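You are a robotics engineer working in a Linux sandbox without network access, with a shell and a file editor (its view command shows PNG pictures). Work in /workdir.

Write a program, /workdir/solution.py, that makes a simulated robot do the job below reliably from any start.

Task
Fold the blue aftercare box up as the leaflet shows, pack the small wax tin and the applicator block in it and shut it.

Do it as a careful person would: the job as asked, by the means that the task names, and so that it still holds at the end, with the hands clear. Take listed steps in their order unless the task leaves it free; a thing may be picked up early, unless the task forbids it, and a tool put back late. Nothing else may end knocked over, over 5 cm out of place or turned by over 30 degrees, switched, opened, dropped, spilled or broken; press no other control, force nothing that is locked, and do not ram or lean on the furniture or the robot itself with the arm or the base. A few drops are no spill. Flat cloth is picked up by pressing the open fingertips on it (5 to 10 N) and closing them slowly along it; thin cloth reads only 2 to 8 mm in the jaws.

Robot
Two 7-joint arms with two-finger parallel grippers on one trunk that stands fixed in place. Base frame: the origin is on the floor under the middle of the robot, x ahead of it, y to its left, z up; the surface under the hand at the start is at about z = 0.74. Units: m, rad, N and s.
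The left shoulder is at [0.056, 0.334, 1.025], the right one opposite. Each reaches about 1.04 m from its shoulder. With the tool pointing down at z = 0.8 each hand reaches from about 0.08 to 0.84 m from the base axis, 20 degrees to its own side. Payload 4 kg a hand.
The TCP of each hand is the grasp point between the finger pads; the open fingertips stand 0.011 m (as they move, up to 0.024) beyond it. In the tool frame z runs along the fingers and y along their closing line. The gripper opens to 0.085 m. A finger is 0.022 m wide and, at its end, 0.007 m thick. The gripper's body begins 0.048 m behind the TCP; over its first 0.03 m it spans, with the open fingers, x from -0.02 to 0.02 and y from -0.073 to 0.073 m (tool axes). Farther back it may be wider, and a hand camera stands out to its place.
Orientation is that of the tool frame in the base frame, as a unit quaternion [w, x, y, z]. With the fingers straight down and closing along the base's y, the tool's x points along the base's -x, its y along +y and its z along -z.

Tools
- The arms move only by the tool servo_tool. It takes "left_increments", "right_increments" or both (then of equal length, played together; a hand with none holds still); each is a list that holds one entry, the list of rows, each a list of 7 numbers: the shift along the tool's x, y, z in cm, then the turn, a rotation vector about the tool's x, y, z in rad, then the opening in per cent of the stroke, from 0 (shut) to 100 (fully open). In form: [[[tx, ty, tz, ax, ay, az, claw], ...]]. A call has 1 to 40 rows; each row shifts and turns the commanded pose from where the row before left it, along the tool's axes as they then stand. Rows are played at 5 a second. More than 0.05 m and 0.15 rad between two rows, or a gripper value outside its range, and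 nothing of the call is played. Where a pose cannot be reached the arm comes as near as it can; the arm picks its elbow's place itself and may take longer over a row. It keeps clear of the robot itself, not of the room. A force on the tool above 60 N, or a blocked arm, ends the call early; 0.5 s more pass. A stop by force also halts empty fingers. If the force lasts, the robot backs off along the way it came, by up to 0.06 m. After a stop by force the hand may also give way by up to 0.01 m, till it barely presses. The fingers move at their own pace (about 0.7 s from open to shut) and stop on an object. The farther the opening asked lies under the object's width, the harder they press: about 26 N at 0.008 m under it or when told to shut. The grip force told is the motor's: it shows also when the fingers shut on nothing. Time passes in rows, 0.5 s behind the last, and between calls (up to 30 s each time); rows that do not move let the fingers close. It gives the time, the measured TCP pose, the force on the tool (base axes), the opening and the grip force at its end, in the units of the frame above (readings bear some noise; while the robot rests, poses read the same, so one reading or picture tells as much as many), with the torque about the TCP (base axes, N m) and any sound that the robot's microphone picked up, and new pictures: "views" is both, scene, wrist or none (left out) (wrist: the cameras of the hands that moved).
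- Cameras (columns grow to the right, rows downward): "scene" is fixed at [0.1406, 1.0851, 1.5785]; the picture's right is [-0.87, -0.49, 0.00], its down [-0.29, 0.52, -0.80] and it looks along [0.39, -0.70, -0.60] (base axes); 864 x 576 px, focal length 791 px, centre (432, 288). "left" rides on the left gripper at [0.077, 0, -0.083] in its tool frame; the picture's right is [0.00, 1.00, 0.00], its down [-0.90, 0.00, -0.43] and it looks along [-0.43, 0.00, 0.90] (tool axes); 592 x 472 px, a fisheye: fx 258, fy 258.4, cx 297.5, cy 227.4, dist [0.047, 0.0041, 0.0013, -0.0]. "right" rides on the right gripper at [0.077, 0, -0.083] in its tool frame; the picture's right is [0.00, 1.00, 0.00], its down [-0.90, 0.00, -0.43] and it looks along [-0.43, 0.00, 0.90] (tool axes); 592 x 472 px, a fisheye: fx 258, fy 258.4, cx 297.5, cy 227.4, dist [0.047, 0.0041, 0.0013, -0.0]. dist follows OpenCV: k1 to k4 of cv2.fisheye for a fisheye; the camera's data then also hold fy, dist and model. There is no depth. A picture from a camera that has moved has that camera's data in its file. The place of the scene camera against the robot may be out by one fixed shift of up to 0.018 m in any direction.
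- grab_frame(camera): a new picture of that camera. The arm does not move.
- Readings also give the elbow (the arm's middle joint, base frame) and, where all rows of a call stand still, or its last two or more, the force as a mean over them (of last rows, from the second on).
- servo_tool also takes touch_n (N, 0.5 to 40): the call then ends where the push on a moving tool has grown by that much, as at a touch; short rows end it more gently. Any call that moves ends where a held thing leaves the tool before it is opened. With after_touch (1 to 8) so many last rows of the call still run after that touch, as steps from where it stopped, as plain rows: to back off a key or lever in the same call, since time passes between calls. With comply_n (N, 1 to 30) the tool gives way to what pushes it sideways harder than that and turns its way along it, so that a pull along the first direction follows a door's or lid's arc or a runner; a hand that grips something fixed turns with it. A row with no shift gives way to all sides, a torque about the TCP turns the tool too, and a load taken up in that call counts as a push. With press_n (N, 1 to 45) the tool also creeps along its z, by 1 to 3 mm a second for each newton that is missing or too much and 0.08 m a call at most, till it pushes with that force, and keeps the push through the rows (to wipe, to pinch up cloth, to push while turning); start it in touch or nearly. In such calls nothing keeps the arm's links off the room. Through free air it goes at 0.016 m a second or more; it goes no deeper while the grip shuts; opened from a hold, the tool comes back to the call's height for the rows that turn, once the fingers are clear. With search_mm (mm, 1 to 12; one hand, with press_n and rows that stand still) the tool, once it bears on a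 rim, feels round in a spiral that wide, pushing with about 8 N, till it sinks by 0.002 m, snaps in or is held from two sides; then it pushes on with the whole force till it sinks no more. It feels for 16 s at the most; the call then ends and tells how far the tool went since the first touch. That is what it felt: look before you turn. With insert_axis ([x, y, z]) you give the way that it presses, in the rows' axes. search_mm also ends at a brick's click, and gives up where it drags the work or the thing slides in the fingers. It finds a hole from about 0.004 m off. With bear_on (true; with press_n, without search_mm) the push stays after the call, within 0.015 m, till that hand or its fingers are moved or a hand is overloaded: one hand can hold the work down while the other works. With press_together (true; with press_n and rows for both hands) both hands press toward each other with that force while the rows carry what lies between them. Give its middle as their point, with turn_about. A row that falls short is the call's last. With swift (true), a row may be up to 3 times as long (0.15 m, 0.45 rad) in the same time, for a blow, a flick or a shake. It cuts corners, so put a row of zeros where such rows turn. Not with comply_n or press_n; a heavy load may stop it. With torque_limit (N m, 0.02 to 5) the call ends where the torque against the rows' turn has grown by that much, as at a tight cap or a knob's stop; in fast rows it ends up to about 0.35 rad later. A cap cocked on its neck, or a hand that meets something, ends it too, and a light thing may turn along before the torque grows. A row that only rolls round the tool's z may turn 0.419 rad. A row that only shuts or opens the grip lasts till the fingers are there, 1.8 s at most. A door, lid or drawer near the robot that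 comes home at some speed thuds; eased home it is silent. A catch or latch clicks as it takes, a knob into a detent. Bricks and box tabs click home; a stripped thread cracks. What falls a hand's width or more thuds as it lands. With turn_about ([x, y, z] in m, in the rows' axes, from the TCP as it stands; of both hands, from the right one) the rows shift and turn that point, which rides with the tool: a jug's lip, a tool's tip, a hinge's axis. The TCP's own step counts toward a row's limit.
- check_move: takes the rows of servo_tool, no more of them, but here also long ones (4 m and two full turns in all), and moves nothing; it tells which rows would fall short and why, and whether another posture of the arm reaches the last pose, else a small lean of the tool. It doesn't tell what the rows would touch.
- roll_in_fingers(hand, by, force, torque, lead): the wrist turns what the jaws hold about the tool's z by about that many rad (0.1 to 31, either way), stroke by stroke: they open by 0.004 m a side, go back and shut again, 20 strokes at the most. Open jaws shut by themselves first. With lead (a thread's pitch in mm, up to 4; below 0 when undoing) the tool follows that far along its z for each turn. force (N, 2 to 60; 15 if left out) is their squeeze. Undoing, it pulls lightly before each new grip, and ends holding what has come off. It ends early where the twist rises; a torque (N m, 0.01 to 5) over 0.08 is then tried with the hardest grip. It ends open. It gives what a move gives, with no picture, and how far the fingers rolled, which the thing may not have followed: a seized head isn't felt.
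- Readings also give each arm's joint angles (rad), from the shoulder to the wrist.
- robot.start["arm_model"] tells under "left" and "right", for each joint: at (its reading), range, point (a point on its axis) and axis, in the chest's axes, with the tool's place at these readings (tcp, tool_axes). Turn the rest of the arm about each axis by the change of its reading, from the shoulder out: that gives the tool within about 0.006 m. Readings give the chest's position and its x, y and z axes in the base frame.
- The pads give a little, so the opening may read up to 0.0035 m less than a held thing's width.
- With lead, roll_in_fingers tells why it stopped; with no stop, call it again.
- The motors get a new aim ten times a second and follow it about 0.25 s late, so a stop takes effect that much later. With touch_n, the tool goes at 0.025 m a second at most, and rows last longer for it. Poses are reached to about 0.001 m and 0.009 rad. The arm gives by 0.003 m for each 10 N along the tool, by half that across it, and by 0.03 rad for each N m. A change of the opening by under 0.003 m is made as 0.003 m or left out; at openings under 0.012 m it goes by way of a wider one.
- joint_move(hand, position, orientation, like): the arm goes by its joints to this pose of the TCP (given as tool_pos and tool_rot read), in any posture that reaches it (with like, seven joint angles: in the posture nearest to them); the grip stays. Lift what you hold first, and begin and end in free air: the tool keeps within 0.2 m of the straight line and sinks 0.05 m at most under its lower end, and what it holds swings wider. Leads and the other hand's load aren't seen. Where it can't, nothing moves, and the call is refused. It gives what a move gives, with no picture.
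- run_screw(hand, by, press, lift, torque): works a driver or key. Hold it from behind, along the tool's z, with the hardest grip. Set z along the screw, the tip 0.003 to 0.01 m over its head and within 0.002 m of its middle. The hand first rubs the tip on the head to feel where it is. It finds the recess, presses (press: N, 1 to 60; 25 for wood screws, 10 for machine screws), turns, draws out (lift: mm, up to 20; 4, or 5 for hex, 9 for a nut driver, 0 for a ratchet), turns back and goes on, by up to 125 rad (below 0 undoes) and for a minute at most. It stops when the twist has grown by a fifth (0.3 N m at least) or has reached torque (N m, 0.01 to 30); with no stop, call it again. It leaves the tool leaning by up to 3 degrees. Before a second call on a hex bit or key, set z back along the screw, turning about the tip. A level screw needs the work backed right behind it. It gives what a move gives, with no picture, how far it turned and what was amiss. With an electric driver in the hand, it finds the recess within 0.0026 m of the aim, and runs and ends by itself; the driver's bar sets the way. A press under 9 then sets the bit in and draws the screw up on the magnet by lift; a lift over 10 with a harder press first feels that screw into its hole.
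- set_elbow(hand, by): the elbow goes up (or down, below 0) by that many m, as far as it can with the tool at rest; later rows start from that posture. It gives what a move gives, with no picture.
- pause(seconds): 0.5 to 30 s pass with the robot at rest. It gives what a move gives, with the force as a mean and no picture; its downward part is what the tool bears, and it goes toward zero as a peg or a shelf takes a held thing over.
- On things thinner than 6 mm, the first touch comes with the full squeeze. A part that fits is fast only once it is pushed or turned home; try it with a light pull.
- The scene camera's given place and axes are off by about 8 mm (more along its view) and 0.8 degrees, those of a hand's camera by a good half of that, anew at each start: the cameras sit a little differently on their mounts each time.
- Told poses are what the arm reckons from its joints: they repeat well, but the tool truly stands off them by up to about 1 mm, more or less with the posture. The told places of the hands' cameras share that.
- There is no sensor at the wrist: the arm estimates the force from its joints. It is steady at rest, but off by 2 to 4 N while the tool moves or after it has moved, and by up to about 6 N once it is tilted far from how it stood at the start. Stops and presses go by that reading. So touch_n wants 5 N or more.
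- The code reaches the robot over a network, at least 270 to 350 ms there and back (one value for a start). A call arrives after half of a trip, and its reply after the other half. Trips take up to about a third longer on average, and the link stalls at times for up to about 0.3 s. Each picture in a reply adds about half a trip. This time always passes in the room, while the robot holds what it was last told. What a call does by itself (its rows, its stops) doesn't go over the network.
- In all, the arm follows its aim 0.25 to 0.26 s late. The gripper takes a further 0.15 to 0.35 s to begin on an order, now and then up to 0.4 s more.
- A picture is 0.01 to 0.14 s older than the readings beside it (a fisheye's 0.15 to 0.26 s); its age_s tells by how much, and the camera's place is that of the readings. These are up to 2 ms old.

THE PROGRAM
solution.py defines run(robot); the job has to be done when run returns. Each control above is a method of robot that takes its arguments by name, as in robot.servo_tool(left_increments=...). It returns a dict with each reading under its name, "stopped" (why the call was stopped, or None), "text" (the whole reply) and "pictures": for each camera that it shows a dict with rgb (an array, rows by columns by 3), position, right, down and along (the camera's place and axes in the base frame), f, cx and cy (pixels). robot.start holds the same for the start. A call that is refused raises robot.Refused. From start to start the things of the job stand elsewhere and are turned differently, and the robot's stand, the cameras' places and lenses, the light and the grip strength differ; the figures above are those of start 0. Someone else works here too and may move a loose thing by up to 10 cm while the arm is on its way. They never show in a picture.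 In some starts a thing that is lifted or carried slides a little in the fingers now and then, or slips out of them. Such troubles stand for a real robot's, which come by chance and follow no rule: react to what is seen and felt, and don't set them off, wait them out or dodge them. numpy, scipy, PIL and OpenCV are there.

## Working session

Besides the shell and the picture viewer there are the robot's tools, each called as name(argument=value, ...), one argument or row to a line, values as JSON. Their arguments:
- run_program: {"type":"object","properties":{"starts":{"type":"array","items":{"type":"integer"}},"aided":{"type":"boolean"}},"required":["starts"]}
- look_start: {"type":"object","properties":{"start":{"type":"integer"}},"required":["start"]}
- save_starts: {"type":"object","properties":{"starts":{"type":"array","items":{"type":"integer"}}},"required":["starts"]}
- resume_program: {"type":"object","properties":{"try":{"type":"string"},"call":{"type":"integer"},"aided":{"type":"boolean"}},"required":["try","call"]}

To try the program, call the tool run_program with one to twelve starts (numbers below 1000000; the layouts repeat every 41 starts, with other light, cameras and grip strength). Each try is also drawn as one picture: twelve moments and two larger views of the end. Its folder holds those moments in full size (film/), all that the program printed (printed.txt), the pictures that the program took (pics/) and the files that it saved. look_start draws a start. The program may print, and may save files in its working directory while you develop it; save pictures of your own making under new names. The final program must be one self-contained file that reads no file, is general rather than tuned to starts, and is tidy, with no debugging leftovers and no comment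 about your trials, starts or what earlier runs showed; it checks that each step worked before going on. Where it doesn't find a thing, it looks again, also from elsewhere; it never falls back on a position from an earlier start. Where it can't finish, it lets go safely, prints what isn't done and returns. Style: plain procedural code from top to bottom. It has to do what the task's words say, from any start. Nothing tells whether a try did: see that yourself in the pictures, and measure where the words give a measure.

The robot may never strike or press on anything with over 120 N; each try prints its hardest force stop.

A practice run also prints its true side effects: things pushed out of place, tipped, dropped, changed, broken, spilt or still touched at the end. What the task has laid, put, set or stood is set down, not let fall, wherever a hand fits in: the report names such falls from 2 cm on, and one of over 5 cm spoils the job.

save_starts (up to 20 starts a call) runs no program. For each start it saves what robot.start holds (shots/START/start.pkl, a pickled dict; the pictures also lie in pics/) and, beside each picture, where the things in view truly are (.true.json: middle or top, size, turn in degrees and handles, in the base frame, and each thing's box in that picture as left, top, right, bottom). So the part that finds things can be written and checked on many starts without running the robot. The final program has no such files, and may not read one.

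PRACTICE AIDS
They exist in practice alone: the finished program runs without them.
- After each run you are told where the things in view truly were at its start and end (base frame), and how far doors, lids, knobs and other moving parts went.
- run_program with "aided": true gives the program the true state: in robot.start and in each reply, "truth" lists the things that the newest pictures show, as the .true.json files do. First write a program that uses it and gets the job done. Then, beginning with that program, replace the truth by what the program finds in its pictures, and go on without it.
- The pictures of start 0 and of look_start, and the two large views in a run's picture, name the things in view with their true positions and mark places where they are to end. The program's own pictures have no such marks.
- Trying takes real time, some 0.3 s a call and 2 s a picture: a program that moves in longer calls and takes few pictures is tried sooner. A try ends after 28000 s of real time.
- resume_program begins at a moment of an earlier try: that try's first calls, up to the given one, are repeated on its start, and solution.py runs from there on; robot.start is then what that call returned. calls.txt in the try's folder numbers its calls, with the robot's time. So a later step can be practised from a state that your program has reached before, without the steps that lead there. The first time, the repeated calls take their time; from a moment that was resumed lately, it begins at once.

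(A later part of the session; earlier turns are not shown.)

View /workdir/dev/m.png

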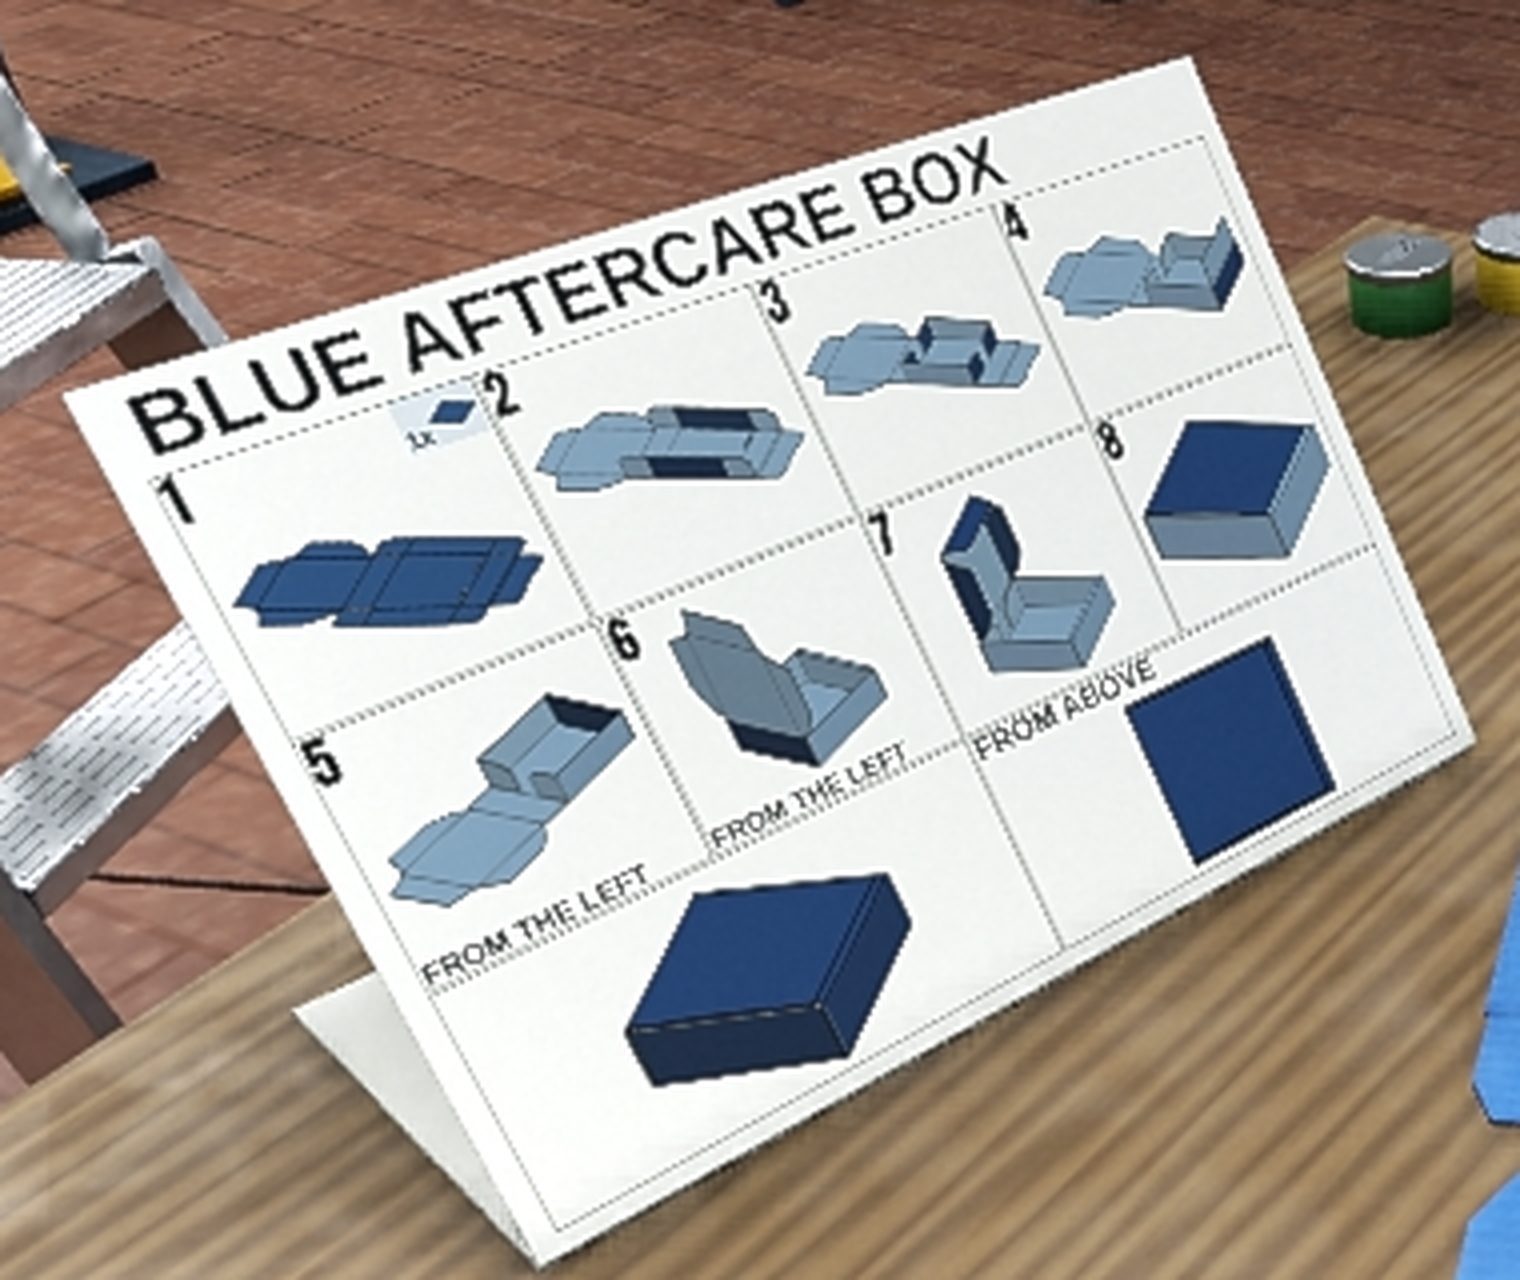

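```bash
cd /workdir; cat > dev/geo.py <<'E'
import json,glob,numpy as np,collections
def truth(s):
    T={}
    for f in glob.glob(f'/workdir/shots/{s}/pics/*.true.json'):
        for t in json.load(open(f))['things']: T[t['name'].replace('blue aftercare box ','')]=t
    return T
def pose(T):
    b=T['blue aftercare box']; c=np.array(b['centre'])
    if 'lid flap' in T and 'inner wall' in T:
        d=np.array(T['lid flap']['centre'])+np.array(T['lid flap']['pivot'])+np.array(T['lid flap']['handles'][0])-np.array(T['inner wall']['centre'])-np.array(T['inner wall']['pivot'])-np.array(T['inner wall']['handles'][0])
        return c,np.arctan2(d[1],d[0])-np.pi/2
    return c,np.radians(b['yaw'])
if __name__=='__main__':
    A=collections.defaultdict(lambda:collections.defaultdict(list))
    for s in range(41):
        T=truth(s); c,a=pose(T)
        R=np.array([[np.cos(a),-np.sin(a),0],[np.sin(a),np.cos(a),0],[0,0,1]])
        if 'leaflet' in T: print(s,T['leaflet'])
        for n,t in T.items():
            if 'pivot' in t:
                for k in('centre','pivot'): A[n][k].append(R.T@(np.array(t[k])-c)*1000)
                A[n]['axis'].append(R.T@np.array(t['axis']))
                if 'handles' in t: A[n]['h'].append(R.T@(np.array(t['handles'][0])-c)*1000)
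                A[n]['now'].append([t['now']]+t['shut_open'])
    np.set_printoptions(precision=1,suppress=True)
    for n in sorted(A): print(n,*[(k,np.mean(v,0)) for k,v in A[n].items()], np.max(A[n]['now'],0))
E
python3 dev/geo.py | sed 's/array//g'
python3 - <<'E'
from PIL import Image
W=Image.new('RGB',(4*480,5*320))
for s in range(20):
    W.paste(Image.open(f'/workdir/shots/{s+20+(s>0)}/pics/000_scene.png').resize((480,320)),((s%4)*480,(s//4)*320))
W.save('/workdir/dev/m.png')
E
```

```text
21 {'name': 'leaflet', 'centre': [0.799, 0.145, 0.873], 'size': [0.42, 0.193, 0.265], 'yaw': -102.0, 'tilt': 0, 'foot_top_z': [0.74, 1.005], 'box': [103, 250, 431, 466]}
33 {'name': 'leaflet', 'centre': [0.907, 0.267, 0.873], 'size': [0.42, 0.193, 0.265], 'yaw': -87.0, 'tilt': 0, 'foot_top_z': [0.74, 1.005], 'box': [121, 285, 375, 450]}
back wall ('centre', ([  0. , 107.3,   0. ])) ('pivot', ([-0. , 81.7,  0. ])) ('axis', ([1., 0., 0.])) ('now', ([ 0., 90.,  0.])) [-0. 90.  0.]
front wall ('centre', ([   0. , -107.2,    0. ])) ('pivot', ([  0. , -81.5,   0. ])) ('axis', ([-1., -0.,  0.])) ('now', ([ 0., 90.,  0.])) [-0. 90.  0.]
inner wall ('centre', ([   0.1, -164.6,    0. ])) ('pivot', ([   0.1, -139.3,    0. ])) ('axis', ([-1., -0.,  0.])) ('h', ([   0. , -181.7,    0. ])) ('now', ([ 0., 90.,  0.])) [ 0. 90.  0.]
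left back ear ('centre', ([-102. ,  106.8,    0. ])) ('pivot', ([-102.7,   78.2,    0. ])) ('axis', ([1., 0., 0.])) ('h', ([-91.7, 128.7,   0. ])) ('now', ([ 0., 90.,  0.])) [ 0. 90.  0.]
left front ear ('centre', ([-101.9, -107.4,    0. ])) ('pivot', ([-102.7,  -78.2,    0. ])) ('axis', ([-1., -0.,  0.])) ('h', ([ -91.8, -130.1,    0. ])) ('now', ([ 0., 90.,  0.])) [-0. 90.  0.]
left lid wing ('centre', ([-91.7, 212.6,   0. ])) ('pivot', ([-72. , 209.4,   0. ])) ('axis', ([-0.,  1.,  0.])) ('h', ([-107.1,  224.5,    0. ])) ('now', ([ 0., 90.,  0.])) [ 0. 90.  0.]
left side ('centre', ([-102.1,    0.1,    0. ])) ('pivot', ([-76.5,   0.1,   0. ])) ('axis', ([-0.,  1.,  0.])) ('now', ([ 0., 90.,  0.])) [-0. 90.  0.]
lid ('centre', ([  0.1, 209.3,   0. ])) ('pivot', ([ -0. , 132.7,   0. ])) ('axis', ([1., 0., 0.])) ('now', ([ 0., 90.,  0.])) [ 0. 90.  0.]
lid flap ('centre', ([  0.1, 306.8,   0. ])) ('pivot', ([  0.1, 285.6,   0. ])) ('axis', ([1., 0., 0.])) ('h', ([  0.1, 320.6,   0. ])) ('now', ([ 0., 90.,  0.])) [ 0. 90.  0.]
right back ear ('centre', ([102. , 106.9,   0. ])) ('pivot', ([102.8,  78.3,   0. ])) ('axis', ([1., 0., 0.])) ('h', ([ 97.6, 128.8,   0. ])) ('now', ([ 0., 90.,  0.])) [ 0. 90.  0.]
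right front ear ('centre', ([ 102.1, -107.5,    0. ])) ('pivot', ([102.9, -78.2,   0. ])) ('axis', ([-1., -0.,  0.])) ('h', ([  98. , -130.1,    0. ])) ('now', ([ 0., 90.,  0.])) [-0. 90.  0.]
right lid wing ('centre', ([ 91.6, 212.7,   0. ])) ('pivot', ([ 71.8, 209.5,   0. ])) ('axis', ([ 0., -1.,  0.])) ('h', ([106.8, 224.6,   0. ])) ('now', ([ 0., 90.,  0.])) [ 0. 90.  0.]
right side ('centre', ([102.2,   0.2,   0. ])) ('pivot', ([76.5,  0.1,  0. ])) ('axis', ([ 0., -1.,  0.])) ('now', ([ 0., 90.,  0.])) [-0. 90.  0.]
wall top ('centre', ([   0.1, -136.1,    0. ])) ('pivot', ([   0. , -132.5,    0. ])) ('axis', ([-1., -0.,  0.])) ('now', ([ 0., 90.,  0.])) [-0. 90.  0.]
```

View /workdir/dev/m.png

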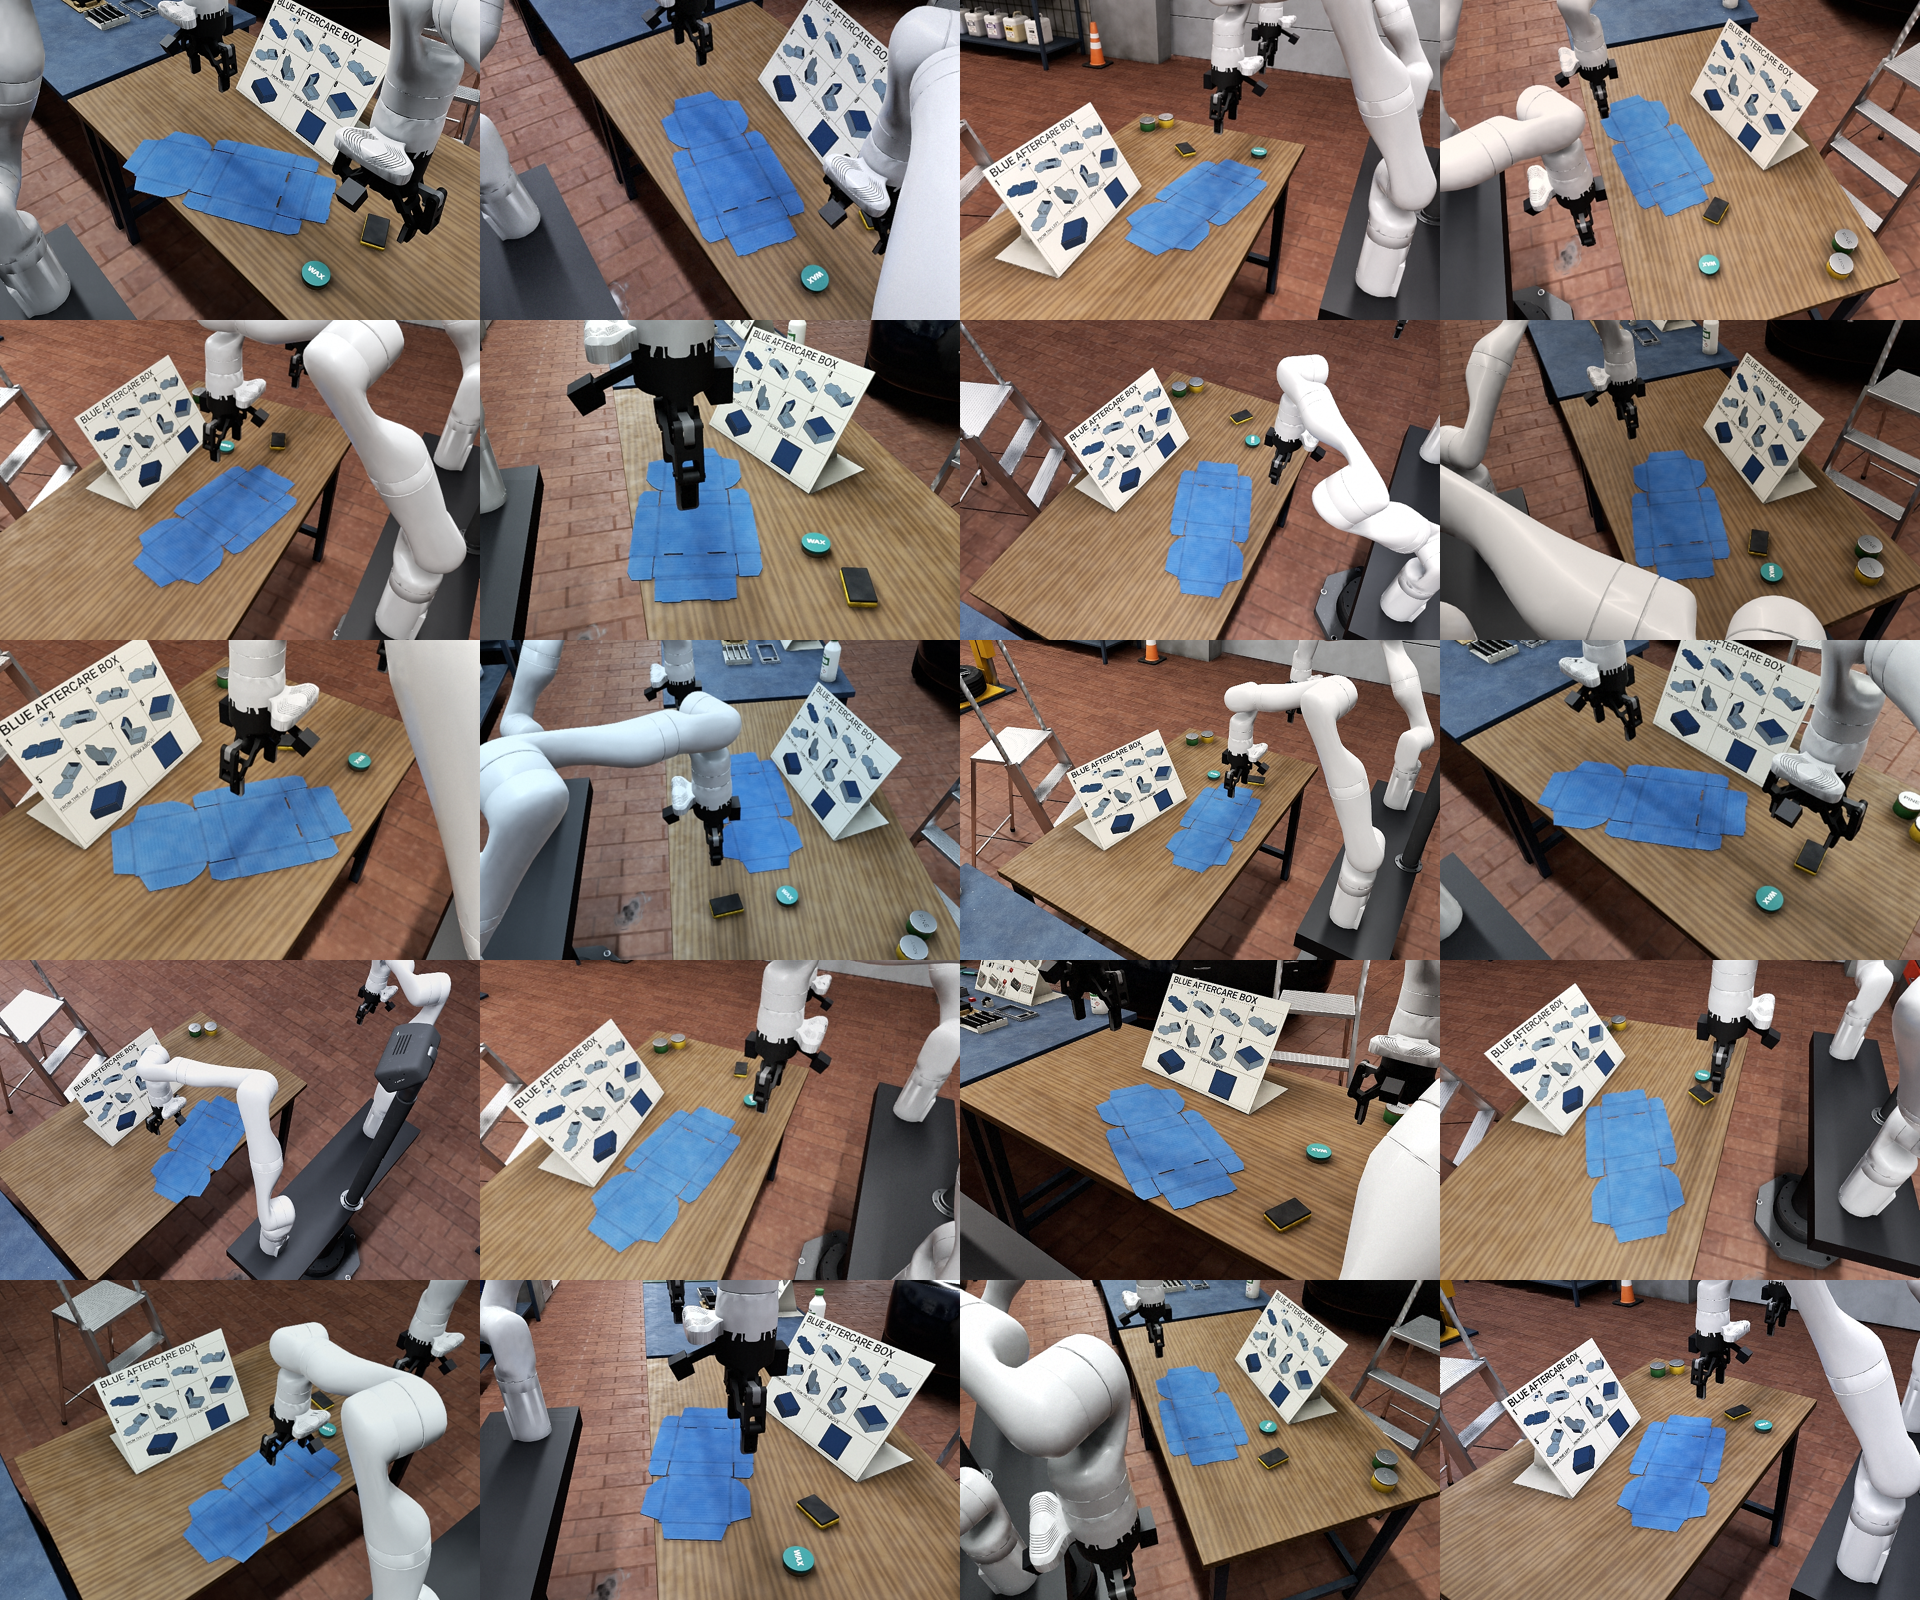

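```bash
cd /workdir; cat > dev/lib0.py <<'E'
import numpy as np, time, pickle
from scipy.spatial.transform import Rotation as Rot
np.set_printoptions(precision=4, suppress=True, linewidth=200)
S = {}
def quat_R(q): return Rot.from_quat([q[1],q[2],q[3],q[0]]).as_matrix()
def R_quat(R):
    q=Rot.from_matrix(R).as_quat(); return [q[3],q[0],q[1],q[2]]
def rx(a): return Rot.from_euler('x',a,degrees=True).as_matrix()
def ry(a): return Rot.from_euler('y',a,degrees=True).as_matrix()
def rz(a): return Rot.from_euler('z',a,degrees=True).as_matrix()
DOWN=np.diag([-1.,1,-1])
def init(robot):
    S['robot']=robot; S['last']=robot.start
    for h in('left','right'):
        sync(h); S[h+'c']=min(100,robot.start[h+'_opening']/0.085*100)
def sync(h):
    r=S['last']; S[h]=(np.array(r[h+'_tool_pos']),quat_R(r[h+'_tool_rot']))
def meas(h):
    r=S['last']; return np.array(r[h+'_tool_pos']),quat_R(r[h+'_tool_rot'])
def truth(r=None):
    r=r or S['last']
    t=r.get('truth') or []
    if isinstance(t,dict): t=t['things']
    return {x['name'].replace('blue aftercare box ',''):x for x in t}
def angles(r=None):
    T=truth(r); b=T.get('blue aftercare box',{})
    return ' '.join(f"{''.join(w[0] for w in n.split()) if n!='lid' else n}={t['now']:.0f}" for n,t in sorted(T.items()) if 'now' in t)+f" box={b.get('centre')} {b.get('yaw')} t{b.get('tilt')}"
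def setbox(r=None):
    T=truth(r); b=T['blue aftercare box']; c=np.array(b['centre']); a=b['yaw']
    if 'lid flap' in T and 'inner wall' in T and abs(T['lid flap']['centre'][2]-c[2])<0.003 and abs(T['inner wall']['centre'][2]-c[2])<0.003:
        d=sum(np.array(T['lid flap'][k])-np.array(T['inner wall'][k]) for k in('centre','pivot')); a=np.degrees(np.arctan2(d[1],d[0]))-90
    S['c']=np.array([c[0],c[1],0.74]); S['B']=rz(a); print('box',S['c'],a)
def W(x,y,z): return S['c']+S['B']@np.array([x,y,z])/1000
def L(p): return S['B'].T@(np.array(p)-S['c'])*1000
def line(h,wps,step=0.03,turn=0.12,start=None):
    """waypoints (p,R,claw) -> dense list"""
    p,R,c=start or (*S[h],S[h+'c']); out=[]
    for w in wps:
        q,Q,d=w[:3]; st=w[3] if len(w)>3 else step
        q=p if q is None else np.array(q); Q=R if Q is None else Q; d=c if d is None else d
        rv=Rot.from_matrix(R.T@Q).as_rotvec()
        n=max(1,int(np.ceil(max(np.linalg.norm(q-p)/st,np.linalg.norm(rv)/turn)-1e-6)))
        for i in range(1,n+1): out.append((p+(q-p)*i/n,R@Rot.from_rotvec(rv*i/n).as_matrix(),c+(d-c)*i/n))
        p,R,c=q,Q,d
    return out
def play(paths,tag='',views=None,**kw):
    n=max(len(v) for v in paths.values())
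    paths={h:v+[v[-1]]*(n-len(v)) for h,v in paths.items()}
    for i in range(0,n,40):
        a=dict(kw)
        for h,v in paths.items():
            p,R=S[h]; rows=[]
            for q,Q,c in v[i:i+40]:
                rows.append([*map(float,R.T@(q-p)*100),*map(float,Rot.from_matrix(R.T@Q).as_rotvec()),float(np.clip(c,0,100))]); p,R=q,Q
            a[h+'_increments']=[rows]; S[h]=(p,R); S[h+'c']=c
        if views and i+40>=n: a['views']=views
        t=time.time(); r=S['last']=S['robot'].servo_tool(**a)
        if r['stopped']: break
    for h in paths:
        p,R=meas(h)
        print(f"[{tag}] t={r['time_s']:.1f} {h[0]} at{np.round(L(p),1)} err{np.round(S['B'].T@(p-S[h][0])*1000,1)} {np.degrees(Rot.from_matrix(R.T@S[h][1]).magnitude()):.1f}d F{np.round(S['B'].T@np.array(r[h+'_force']),1)} o={r[h+'_opening']*1000:.1f}",r['stopped'] or '', {k:v for k,v in r.items() if 'sound' in k or 'heard' in k} or '')
        if r['stopped'] or 'press_n' in kw or 'comply_n' in kw or S.get('resync'): sync(h)
    if views: print('    ',angles())
    return r
def go(h,*wps,step=0.04,turn=0.14,**kw): return play({h:line(h,wps,step,turn)},**kw)
E
cat > dev/e1.py <<'E'
def run(robot):
    init(robot); setbox()
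    B=S['B']; D=B@DOWN
    print(type(robot.start['truth']))
    play({'left':line('left',[(W(-20,220,130),D,100)]),'right':line('right',[(W(-20,-110,130),D,100)])},views='both',tag='look')
    print(S['last']['text']); print(S['last'].keys())
    play({'left':line('left',[(W(80,210,100),D,100)]),'right':line('right',[(W(80,-110,100),D,100)])},views='wrist',tag='look')
    play({'left':line('left',[(W(80,90,130),D,100)]),'right':line('right',[(W(0,-250,150),D,100)])},views='wrist',tag='look')
    # right hand touches the table
    go('right',(W(-110,-180,50),D,0),tag='above')
    r=go('right',(W(-110,-180,10),D,0),step=0.003,touch_n=6,tag='touch')
    print(r['text'])
    go('right',(None,None,None),(None,None,None),(None,None,None),tag='still')
    p,R=S['right']
    go('right',(p-[0,0,0.003],None,None),(None,None,None),(None,None,None),tag='down3')
    go('right',(None,None,None),(None,None,None),(None,None,None),tag='still')
    go('right',(None,None,None),(None,None,None),(None,None,None),tag='still')
    go('right',(W(-110,-180,50),D,0),tag='above')
    go('right',(W(-50,-50,120),D,0),tag='show')
    # left camera looks at right gripper
    Rl=B@rz(-90)@ry(-45)@DOWN
    go('left',(W(-50,60,200),Rl,100),views='both',tag='see')
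    go('right',(None,B@rz(90)@DOWN,0),tag='show'); robot.grab_frame(camera='left')
    go('right',(None,None,100),(None,None,100),(None,None,100),(None,None,100),tag='show'); robot.grab_frame(camera='left')
    print(S['last']['text'])
E
cat dev/lib0.py dev/e1.py > solution.py
```

```text
(no output)
```

run_program(
  starts=[7],
  aided=true,
)

```text
start 7: the program ran to its end; ended at 34 s after 16 calls; force stops 0; side effects: none; picture: runs/004_start7/film.png
truly, at the start (base frame, m): blue aftercare box middle [0.552, 0.183, 0.741], turned 3.0 degrees; small wax tin middle [0.586, -0.079, 0.749], turned 139.0 degrees; blue aftercare box inside top [0.552, 0.185, 0.743], turned 3.0 degrees; applicator block middle [0.718, -0.081, 0.749], turned 113.0 degrees; blue aftercare box left side middle [0.45, 0.177, 0.741], turned to -0.0 degrees (shut 90.0, open 0.0); blue aftercare box left back ear middle [0.444, 0.284, 0.741], turned to 0.0 degrees (shut 90.0, open 0.0); blue aftercare box left front ear middle [0.456, 0.07, 0.741], turned to -0.0 degrees (shut 90.0, open 0.0); blue aftercare box back wall middle [0.546, 0.29, 0.741], turned to -0.0 degrees (shut 90.0, open 0.0); blue aftercare box front wall middle [0.558, 0.076, 0.741], turned to -0.0 degrees (shut 90.0, open 0.0); blue aftercare box wall top middle [0.56, 0.047, 0.741], turned to -0.0 degrees (shut 90.0, open 0.0); blue aftercare box left lid wing middle [0.448, 0.39, 0.741], turned to 0.0 degrees (shut 90.0, open 0.0); blue aftercare box inner wall middle [0.562, 0.019, 0.741], turned to 0.0 degrees (shut 90.0, open 0.0); blue aftercare box right side middle [0.654, 0.189, 0.741], turned to -0.0 degrees (shut 90.0, open 0.0); blue aftercare box lid middle [0.54,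 0.392, 0.741], turned to 0.0 degrees (shut 90.0, open 0.0); blue aftercare box right back ear middle [0.647, 0.296, 0.741], turned to 0.0 degrees (shut 90.0, open 0.0); blue aftercare box right front ear middle [0.66, 0.082, 0.741], turned to -0.0 degrees (shut 90.0, open 0.0)
truly, at the end (base frame, m): blue aftercare box middle [0.552, 0.183, 0.741], turned 3.0 degrees; small wax tin middle [0.586, -0.079, 0.749], turned 139.0 degrees; blue aftercare box inside top [0.552, 0.185, 0.743], turned 3.0 degrees; applicator block middle [0.718, -0.081, 0.749], turned 113.0 degrees; blue aftercare box left side middle [0.45, 0.177, 0.741], turned to -0.0 degrees (shut 90.0, open 0.0); blue aftercare box front wall middle [0.558, 0.076, 0.741], turned to -0.0 degrees (shut 90.0, open 0.0); blue aftercare box left front ear middle [0.456, 0.07, 0.741], turned to -0.0 degrees (shut 90.0, open 0.0); blue aftercare box wall top middle [0.56, 0.047, 0.741], turned to -0.0 degrees (shut 90.0, open 0.0); blue aftercare box inner wall middle [0.562, 0.019, 0.741], turned to 0.0 degrees (shut 90.0, open 0.0); blue aftercare box back wall middle [0.546, 0.29, 0.741], turned to -0.0 degrees (shut 90.0, open 0.0); blue aftercare box right side middle [0.654, 0.189, 0.741], turned to -0.0 degrees (shut 90.0, open 0.0); blue aftercare box right front ear middle [0.66, 0.082, 0.741], turned to -0.0 degrees (shut 90.0, open 0.0); blue aftercare box left back ear middle [0.444, 0.284, 0.741], turned to 0.0 degrees (shut 90.0, open 0.0); blue aftercare box right back ear middle [0.647, 0.296, 0.741], turned to 0.0 degrees (shut 90.0, open 0.0); blue aftercare box lid middle [0.54, 0.392, 0.741], turned to 0.0 degrees (shut 90.0, open 0.0); blue aftercare box left lid wing middle [0.448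, 0.39, 0.741], turned to 0.0 degrees (shut 90.0, open 0.0)
truly, parts that move: blue aftercare box left side turns from 90 (shut) to 0 (open) degrees: -0 at the start, -0 to -0 on the way, -0 at the end; blue aftercare box left back ear turns from 90 (shut) to 0 (open) degrees: 0 at the start, 0 to 0 on the way, 0 at the end; blue aftercare box left front ear turns from 90 (shut) to 0 (open) degrees: -0 at the start, -0 to -0 on the way, -0 at the end; blue aftercare box back wall turns from 90 (shut) to 0 (open) degrees: -0 at the start, -0 to -0 on the way, -0 at the end; blue aftercare box front wall turns from 90 (shut) to 0 (open) degrees: -0 at the start, -0 to -0 on the way, -0 at the end; blue aftercare box wall top turns from 90 (shut) to 0 (open) degrees: -0 at the start, -0 to -0 on the way, -0 at the end; blue aftercare box left lid wing turns from 90 (shut) to 0 (open) degrees: 0 at the start, 0 to 0 on the way, 0 at the end; blue aftercare box inner wall turns from 90 (shut) to 0 (open) degrees: 0 at the start, 0 to 0 on the way, 0 at the end
1.272, 0.442, 1.148, 2.697]
left_elbow: [0.3661, 0.394, 1.3071]
right_tool_pos: [0.4515, -0.0019, 0.7641]
right_tool_rot: [0.0, -0.025, 1.0, -0.002]
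right_force: [-1.2, -0.1, 1.7]
right_ft_torque: [-0.16, -0.26, 0.18]
right_opening: 0.0
right_finger_force: 31.6
right_joint angles: [0.424, 0.88, -0.457, 1.604, 0.51, 0.78, 2.087]
right_elbow: [0.3558, -0.203, 1.2951]
right joints allow a turn about the tool's z of: [6.283, -1.396]
chest position: [0.0002, -0.0, 1.0247]
chest axes: [[1.0, 0.0, 0.0], [0.0, 1.0, 0.0], [0.0, 0.0, 1.0]]
stopped in row 12 (right hand): the force on the tool changed by as much as was asked; the commanded pose now lies on the row's line, as far along as the tool got
[still] t=15.8 r at[-109.7 -179.4   24.1] err[ 0.3 -0.   0. ] 0.2d F[-0.7  0.3  0.7] o=0.0  
[down3] t=17.3 r at[-109.7 -179.4   24.1] err[ 0.3 -0.   3. ] 0.1d F[-2.1 -1.   6.4] o=0.0  
[still] t=18.7 r at[-109.7 -179.4   24.1] err[ 0.3 -0.   3. ] 0.1d F[-2.  -1.   6.4] o=0.0  
[still] t=20.2 r at[-109.7 -179.4   24.1] err[ 0.3 -0.   3. ] 0.1d F[-2.  -1.   6.3] o=0.0  
[above] t=21.3 r at[-110.3 -179.5   49.7] err[-0.3  0.5 -0.3] 0.3d F[-2.4  1.9  0.9] o=0.0  
[show] t=23.1 r at[-50.9 -50.3 120.2] err[-0.9 -0.3  0.2] 0.3d F[-0.4  0.5  1.3] o=0.0  
[see] t=26.7 l at[-10.9  70.  179.7] err[ 39.1  10.  -20.3] 28.9d F[-0.1 -1.3  0.9] o=85.3  
     bw=-0 fw=-0 iw=0 lbe=0 lfe=-0 llw=0 ls=-0 lid=0 rbe=0 rfe=-0 rs=-0 wt=-0 box=[0.552, 0.183, 0.741] 3.0 t0
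[show] t=30.4 r at[-50.6 -51.1 119.4] err[-0.6 -1.1 -0.6] 20.2d F[-0.7  0.2  1.9] o=0.0  
[show] t=33.6 r at[-50.6 -50.9 119.9] err[-0.6 -0.9 -0.1] 20.2d F[-0.7  0.2  2. ] o=85.3  
time_s: 33.6
left_tool_pos: [0.5374, 0.2522, 0.9196]
left_tool_rot: [0.207, 0.471, 0.835, -0.198]
left_force: [-0.2, -1.2, 1.1]
left_mean force: [-0.15, -1.28, 0.84]
left_ft_torque: [0.21, 0.22, 0.04]
left_opening: 0.0853
left_finger_force: 0.1
left_joint angles: [-0.59, 1.822, -2.475, 1.791, 1.546, 1.925, 3.06]
left_elbow: [0.3901, 0.5708, 0.9238]
right_tool_pos: [0.5041, 0.1295, 0.8599]
right_tool_rot: [0.0, -0.593, 0.805, 0.003]
right_force: [-0.7, 0.2, 2.0]
right_mean force: [-0.72, 0.19, 2.02]
right_ft_torque: [-0.06, -0.02, 0.12]
right_opening: 0.0853
right_finger_force: 0.1
right_joint angles: [0.415, 1.349, -1.564, 0.925, 1.384, 1.695, 3.06]
right_elbow: [0.4392, -0.1759, 1.1239]
right joints allow a turn about the tool's z of: [6.283, 0.0]
chest position: [0.0002, -0.0, 1.0247]
chest axes: [[1.0, 0.0, 0.0], [0.0, 1.0, 0.0], [0.0, 0.0, 1.0]]
```

```bash
cd /workdir; ls runs/004_start7 runs/004_start7/*/; cat runs/004_start7/printed.txt | head -60; cat runs/004_start7/calls.txt
```

```text
runs/004_start7:
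calls.txt
film
film.png
pics
printed.txt
solution.py

runs/004_start7/film/:
00_0s.png
01_3s.png
02_3s.png
03_9s.png
04_14s.png
05_14s.png
06_20s.png
07_20s.png
08_27s.png
09_34s.png
10_34s.png
11_34s.png

runs/004_start7/pics/:
000_left.json
000_left.png
000_right.json
000_right.png
000_scene.json
000_scene.png
001_left.json
001_left.png
001_right.json
001_right.png
001_scene.json
001_scene.png
002_left.json
002_left.png
002_right.json
002_right.png
003_left.json
003_left.png
003_right.json
003_right.png
015_left.json
015_left.png
015_scene.json
015_scene.png
017_left.json
017_left.png
020_left.json
020_left.png
box [0.552 0.183 0.74 ] 3.0
<class 'list'>
[look] t=2.9 l at[-19.4 220.  130. ] err[0.6 0.  0. ] 0.3d F[-0.3 -0.1  1.3] o=85.3  
[look] t=2.9 r at[ -20.3 -109.6  129.6] err[-0.3  0.4 -0.4] 0.4d F[-0.3 -2.1  0.4] o=85.3  
     bw=-0 fw=-0 iw=0 lbe=0 lfe=-0 llw=0 ls=-0 lid=0 lf=0 rfe=-0 rlw=0 wt=-0 box=[0.552, 0.183, 0.741] 3.0 t0
time_s: 2.9
left_tool_pos: [0.5211, 0.4017, 0.87]
left_tool_rot: [-0.002, -0.025, 1.0, -0.001]
left_force: [-0.3, -0.1, 1.3]
left_ft_torque: [0.05, -0.04, 0.01]
left_opening: 0.0853
left_finger_force: 0.1
left_joint angles: [-0.529, 0.648, -0.583, 1.681, 0.421, 0.944, 2.88]
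left_elbow: [0.273, 0.462, 1.3621]
right_tool_pos: [0.5375, 0.0725, 0.8696]
right_tool_rot: [-0.001, -0.025, 1.0, -0.003]
right_force: [-0.2, -2.1, 0.4]
right_ft_torque: [0.16, -0.24, 0.1]
right_opening: 0.0853
right_finger_force: 0.1
right_joint angles: [0.499, 0.958, -0.499, 1.0, 0.424, 1.278, 2.258]
right_elbow: [0.3639, -0.172, 1.2689]
left joints allow a turn about the tool's z of: [0.698, -6.283]
right joints allow a turn about the tool's z of: [5.934, -0.873]
chest position: [0.0002, -0.0, 1.0247]
chest axes: [[1.0, 0.0, 0.0], [0.0, 1.0, 0.0], [0.0, 0.0, 1.0]]
dict_keys(['stopped', 'text', 'time_s', 'left_tool_pos', 'left_tool_rot', 'left_force', 'left_ft_torque', 'left_opening', 'left_finger_force', 'left_joint angles', 'left_elbow', 'right_tool_pos', 'right_tool_rot', 'right_force', 'right_ft_torque', 'right_opening', 'right_finger_force', 'right_joint angles', 'right_elbow', "left joints allow a turn about the tool's z of", "right joints allow a turn about the tool's z of", 'chest position', 'chest axes', 'truth', 'pictures'])
[look] t=5.8 l at[ 80.6 211.2 101.4] err[0.6 1.2 1.4] 0.2d F[0.1 0.2 1.7] o=85.3  
[look] t=5.8 r at[  79.6 -110.2   99.7] err[-0.4 -0.2 -0.3] 0.3d F[-0.  -0.7  0.4] o=85.3  
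     bw=-0 fw=-0 iw=0 lfe=-0 llw=0 lid=0 lf=0 rbe=0 rfe=-0 rlw=0 rs=-0 wt=-0 box=[0.552, 0.183, 0.741] 3.0 t0
[look] t=9.0 l at[ 80.9  90.6 129.8] err[ 0.9  0.6 -0.2] 0.3d F[-1.   0.6  1.4] o=85.3  
[look] t=9.0 r at[  -0.2 -249.5  149.5] err[-0.2  0.5 -0.5] 0.3d F[ 0.3 -0.7  1.4] o=85.3  
     bw=-0 fw=-0 iw=0 lbe=0 lfe=-0 lid=0 rbe=0 rfe=-0 rlw=0 rs=-0 wt=-0 box=[0.552, 0.183, 0.741] 3.0 t0
[above] t=11.2 r at[-110.6 -179.9   49.3] err[-0.6  0.1 -0.7] 0.4d F[-0.6 -0.6  1.5] o=0.0  
[touch] t=14.3 r at[-110.  -179.4   24.1] err[-0.   0.6 14.1] 0.3d F[-1.2 -0.   1.7] o=0.0 stopped in row 12 (right hand): the force on the tool changed by as much as was asked; the commanded pose now lies on the row's line, as far along as the tool got 
time_s: 14.3
left_tool_pos: [0.628, 0.2776, 0.8701]
left_tool_rot: [-0.001, -0.025, 1.0, 0.001]
left_force: [-1.0, 0.3, 1.1]
left_ft_torque: [-0.09, -0.14, 0.06]
left_opening: 0.0853
left_finger_force: 0.1
left_joint angles: [-0.185, 0.843, -0.55, 1.272, 0.442, 1.148, 2.697]
left_elbow: [0.3661, 0.394, 1.3071]
right_tool_pos: [0.4515, -0.0019, 0.7641]
right_tool_rot: [0.0, -0.025, 1.0, -0.002]
right_force: [-1.2, -0.1, 1.7]
right_ft_torque: [-0.16, -0.26, 0.18]
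right_opening: 0.0
right_finger_force: 31.6
right_joint angles: [0.424, 0.88, -0.457, 1.604, 0.51, 0.78, 2.087]
right_elbow: [0.3558, -0.203, 1.2951]
right joints allow a turn about the tool's z of: [6.283, -1.396]
chest position: [0.0002, -0.0, 1.0247]
chest axes: [[1.0, 0.0, 0.0], [0.0, 1.0, 0.0], [0.0, 0.0, 1.0]]
stopped in row 12 (right hand): the force on the tool changed by as much as was asked; the commanded pose now lies on the row's line, as far along as the tool got
[still] t=15.8 r at[-109.7 -179.4   24.1] err[ 0.3 -0.   0. ] 0.2d F[-0.7  0.3  0.7] o=0.0  
[down3] t=17.3 r at[-109.7 -179.4   24.1] err[ 0.3 -0.   3. ] 0.1d F[-2.1 -1.   6.4] o=0.0  
[still] t=18.7 r at[-109.7 -179.4   24.1] err[ 0.3 -0.   3. ] 0.1d F[-2.  -1.   6.4] o=0.0  
[still] t=20.2 r at[-109.7 -179.4   24.1] err[ 0.3 -0.   3. ] 0.1d F[-2.  -1.   6.3] o=0.0  
1 2.9 s servo_tool
2 5.8 s servo_tool
3 9.0 s servo_tool
4 11.2 s servo_tool
5 14.3 s servo_tool
6 15.8 s servo_tool
7 17.3 s servo_tool
8 18.7 s servo_tool
9 20.2 s servo_tool
10 21.3 s servo_tool
11 23.1 s servo_tool
12 26.7 s servo_tool
13 30.4 s servo_tool
14 30.8 s grab_frame
15 33.6 s servo_tool
16 34.0 s grab_frame
```

View /workdir/runs/004_start7/film.png

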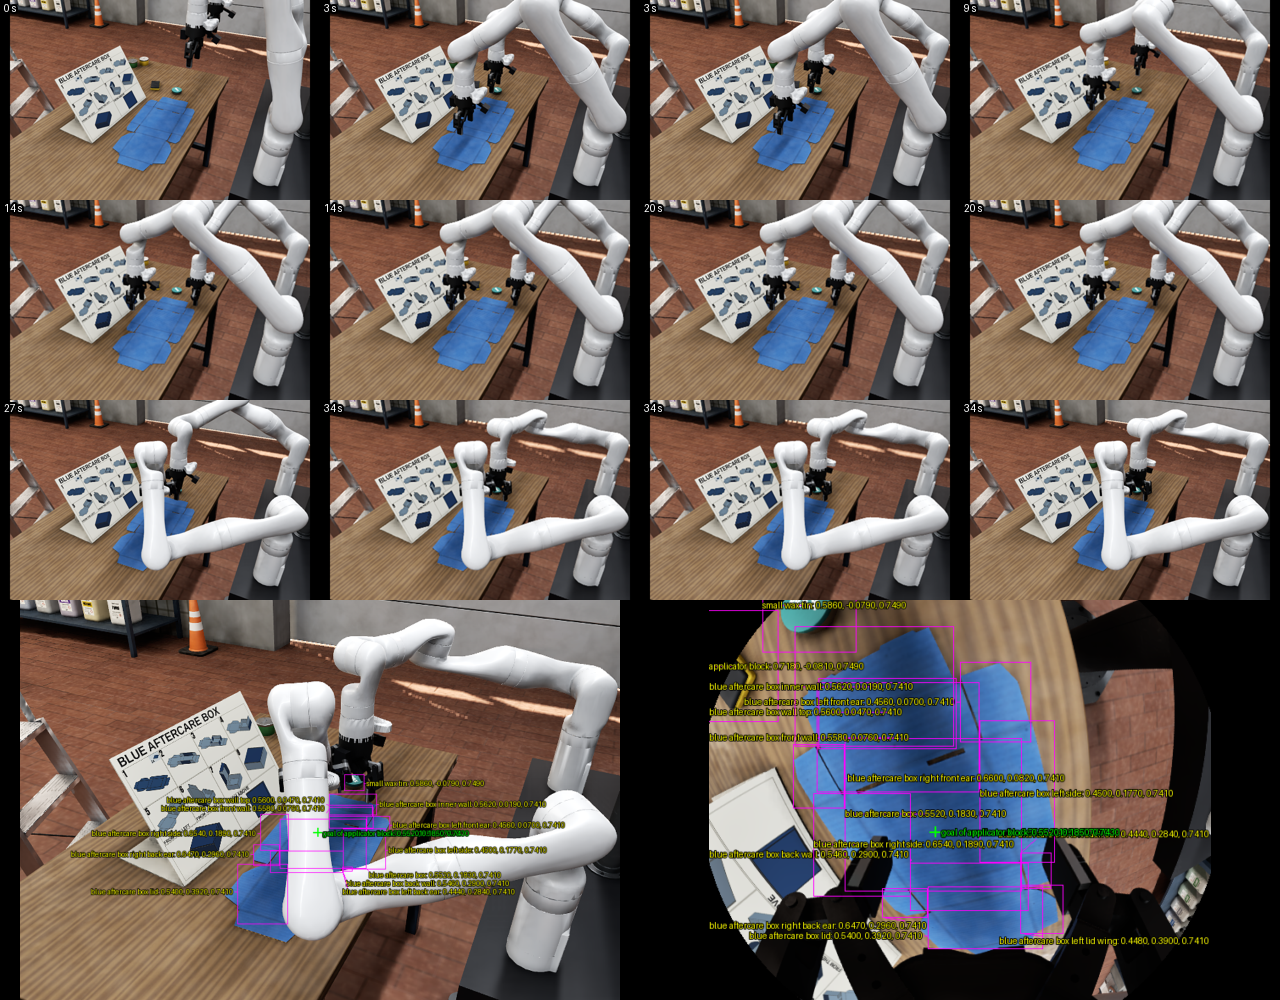

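```bash
cd /workdir; cat > dev/cam.py <<'E'
import numpy as np, cv2, json
from PIL import Image
def load(path):
    d=json.load(open(path.replace('.png','.json')))
    d={k:(np.array(v) if isinstance(v,list) else v) for k,v in d.items()}
    d['rgb']=np.array(Image.open(path).convert('RGB')); return d
def project(c,P):
    d=np.asarray(P)-c['position']; x,y,z=d@c['right'],d@c['down'],d@c['along']
    if c.get('model')=='fisheye':
        r=np.hypot(x,y)+1e-12; t=np.arctan2(r,z); k=c['dist']
        td=t*(1+k[0]*t**2+k[1]*t**4+k[2]*t**6+k[3]*t**8)
        return np.stack([c['cx']+c['f']*td*x/r,c['cy']+c['fy']*td*y/r],-1)
    return np.stack([c['cx']+c['f']*x/z,c['cy']+c['f']*y/z],-1)
def rect(c,o,yaw,x0,x1,y0,y1,s=3,z=0.743):
    # rows: box x, cols: box y
    ys=np.arange(y0,y1,1/s); xs=np.arange(x0,x1,1/s); Y,X=np.meshgrid(ys,xs)
    a=np.radians(yaw)
    P=np.stack([o[0]+(X*np.cos(a)-Y*np.sin(a))/1000,o[1]+(X*np.sin(a)+Y*np.cos(a))/1000,X*0+z],-1)
    uv=project(c,P).astype(np.float32)
    return cv2.remap(c['rgb'],uv[...,0],uv[...,1],cv2.INTER_CUBIC)
E
cd dev; python3 - <<'E'
from cam import *
from geo import *
c,a=pose(truth(7)); print(c,np.degrees(a))
ims=[]
for n,y0,y1 in(('001_right',-210,50),('001_left',80,340)):
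    im=rect(load(f'../runs/004_start7/pics/{n}.png'),c,np.degrees(a),-140,140,y0,y1,s=3.6)
    for y in range(y0,y1,10):
        cv2.line(im,(int((y-y0)*3.6),0),(int((y-y0)*3.6),12 if y%50 else 1000),(255,255,0),1)
        if y%50==0: cv2.putText(im,str(y),(int((y-y0)*3.6),25),0,0.5,(255,255,255))
    for x in range(-140,140,10):
        cv2.line(im,(0,int((x+140)*3.6)),(12 if x%50 else 1000,int((x+140)*3.6)),(255,255,0),1)
    ims.append(im)
Image.fromarray(np.hstack(ims)).save('m.png')
E
```

```text
[0.552 0.183 0.741] 3.0000000000000004
```

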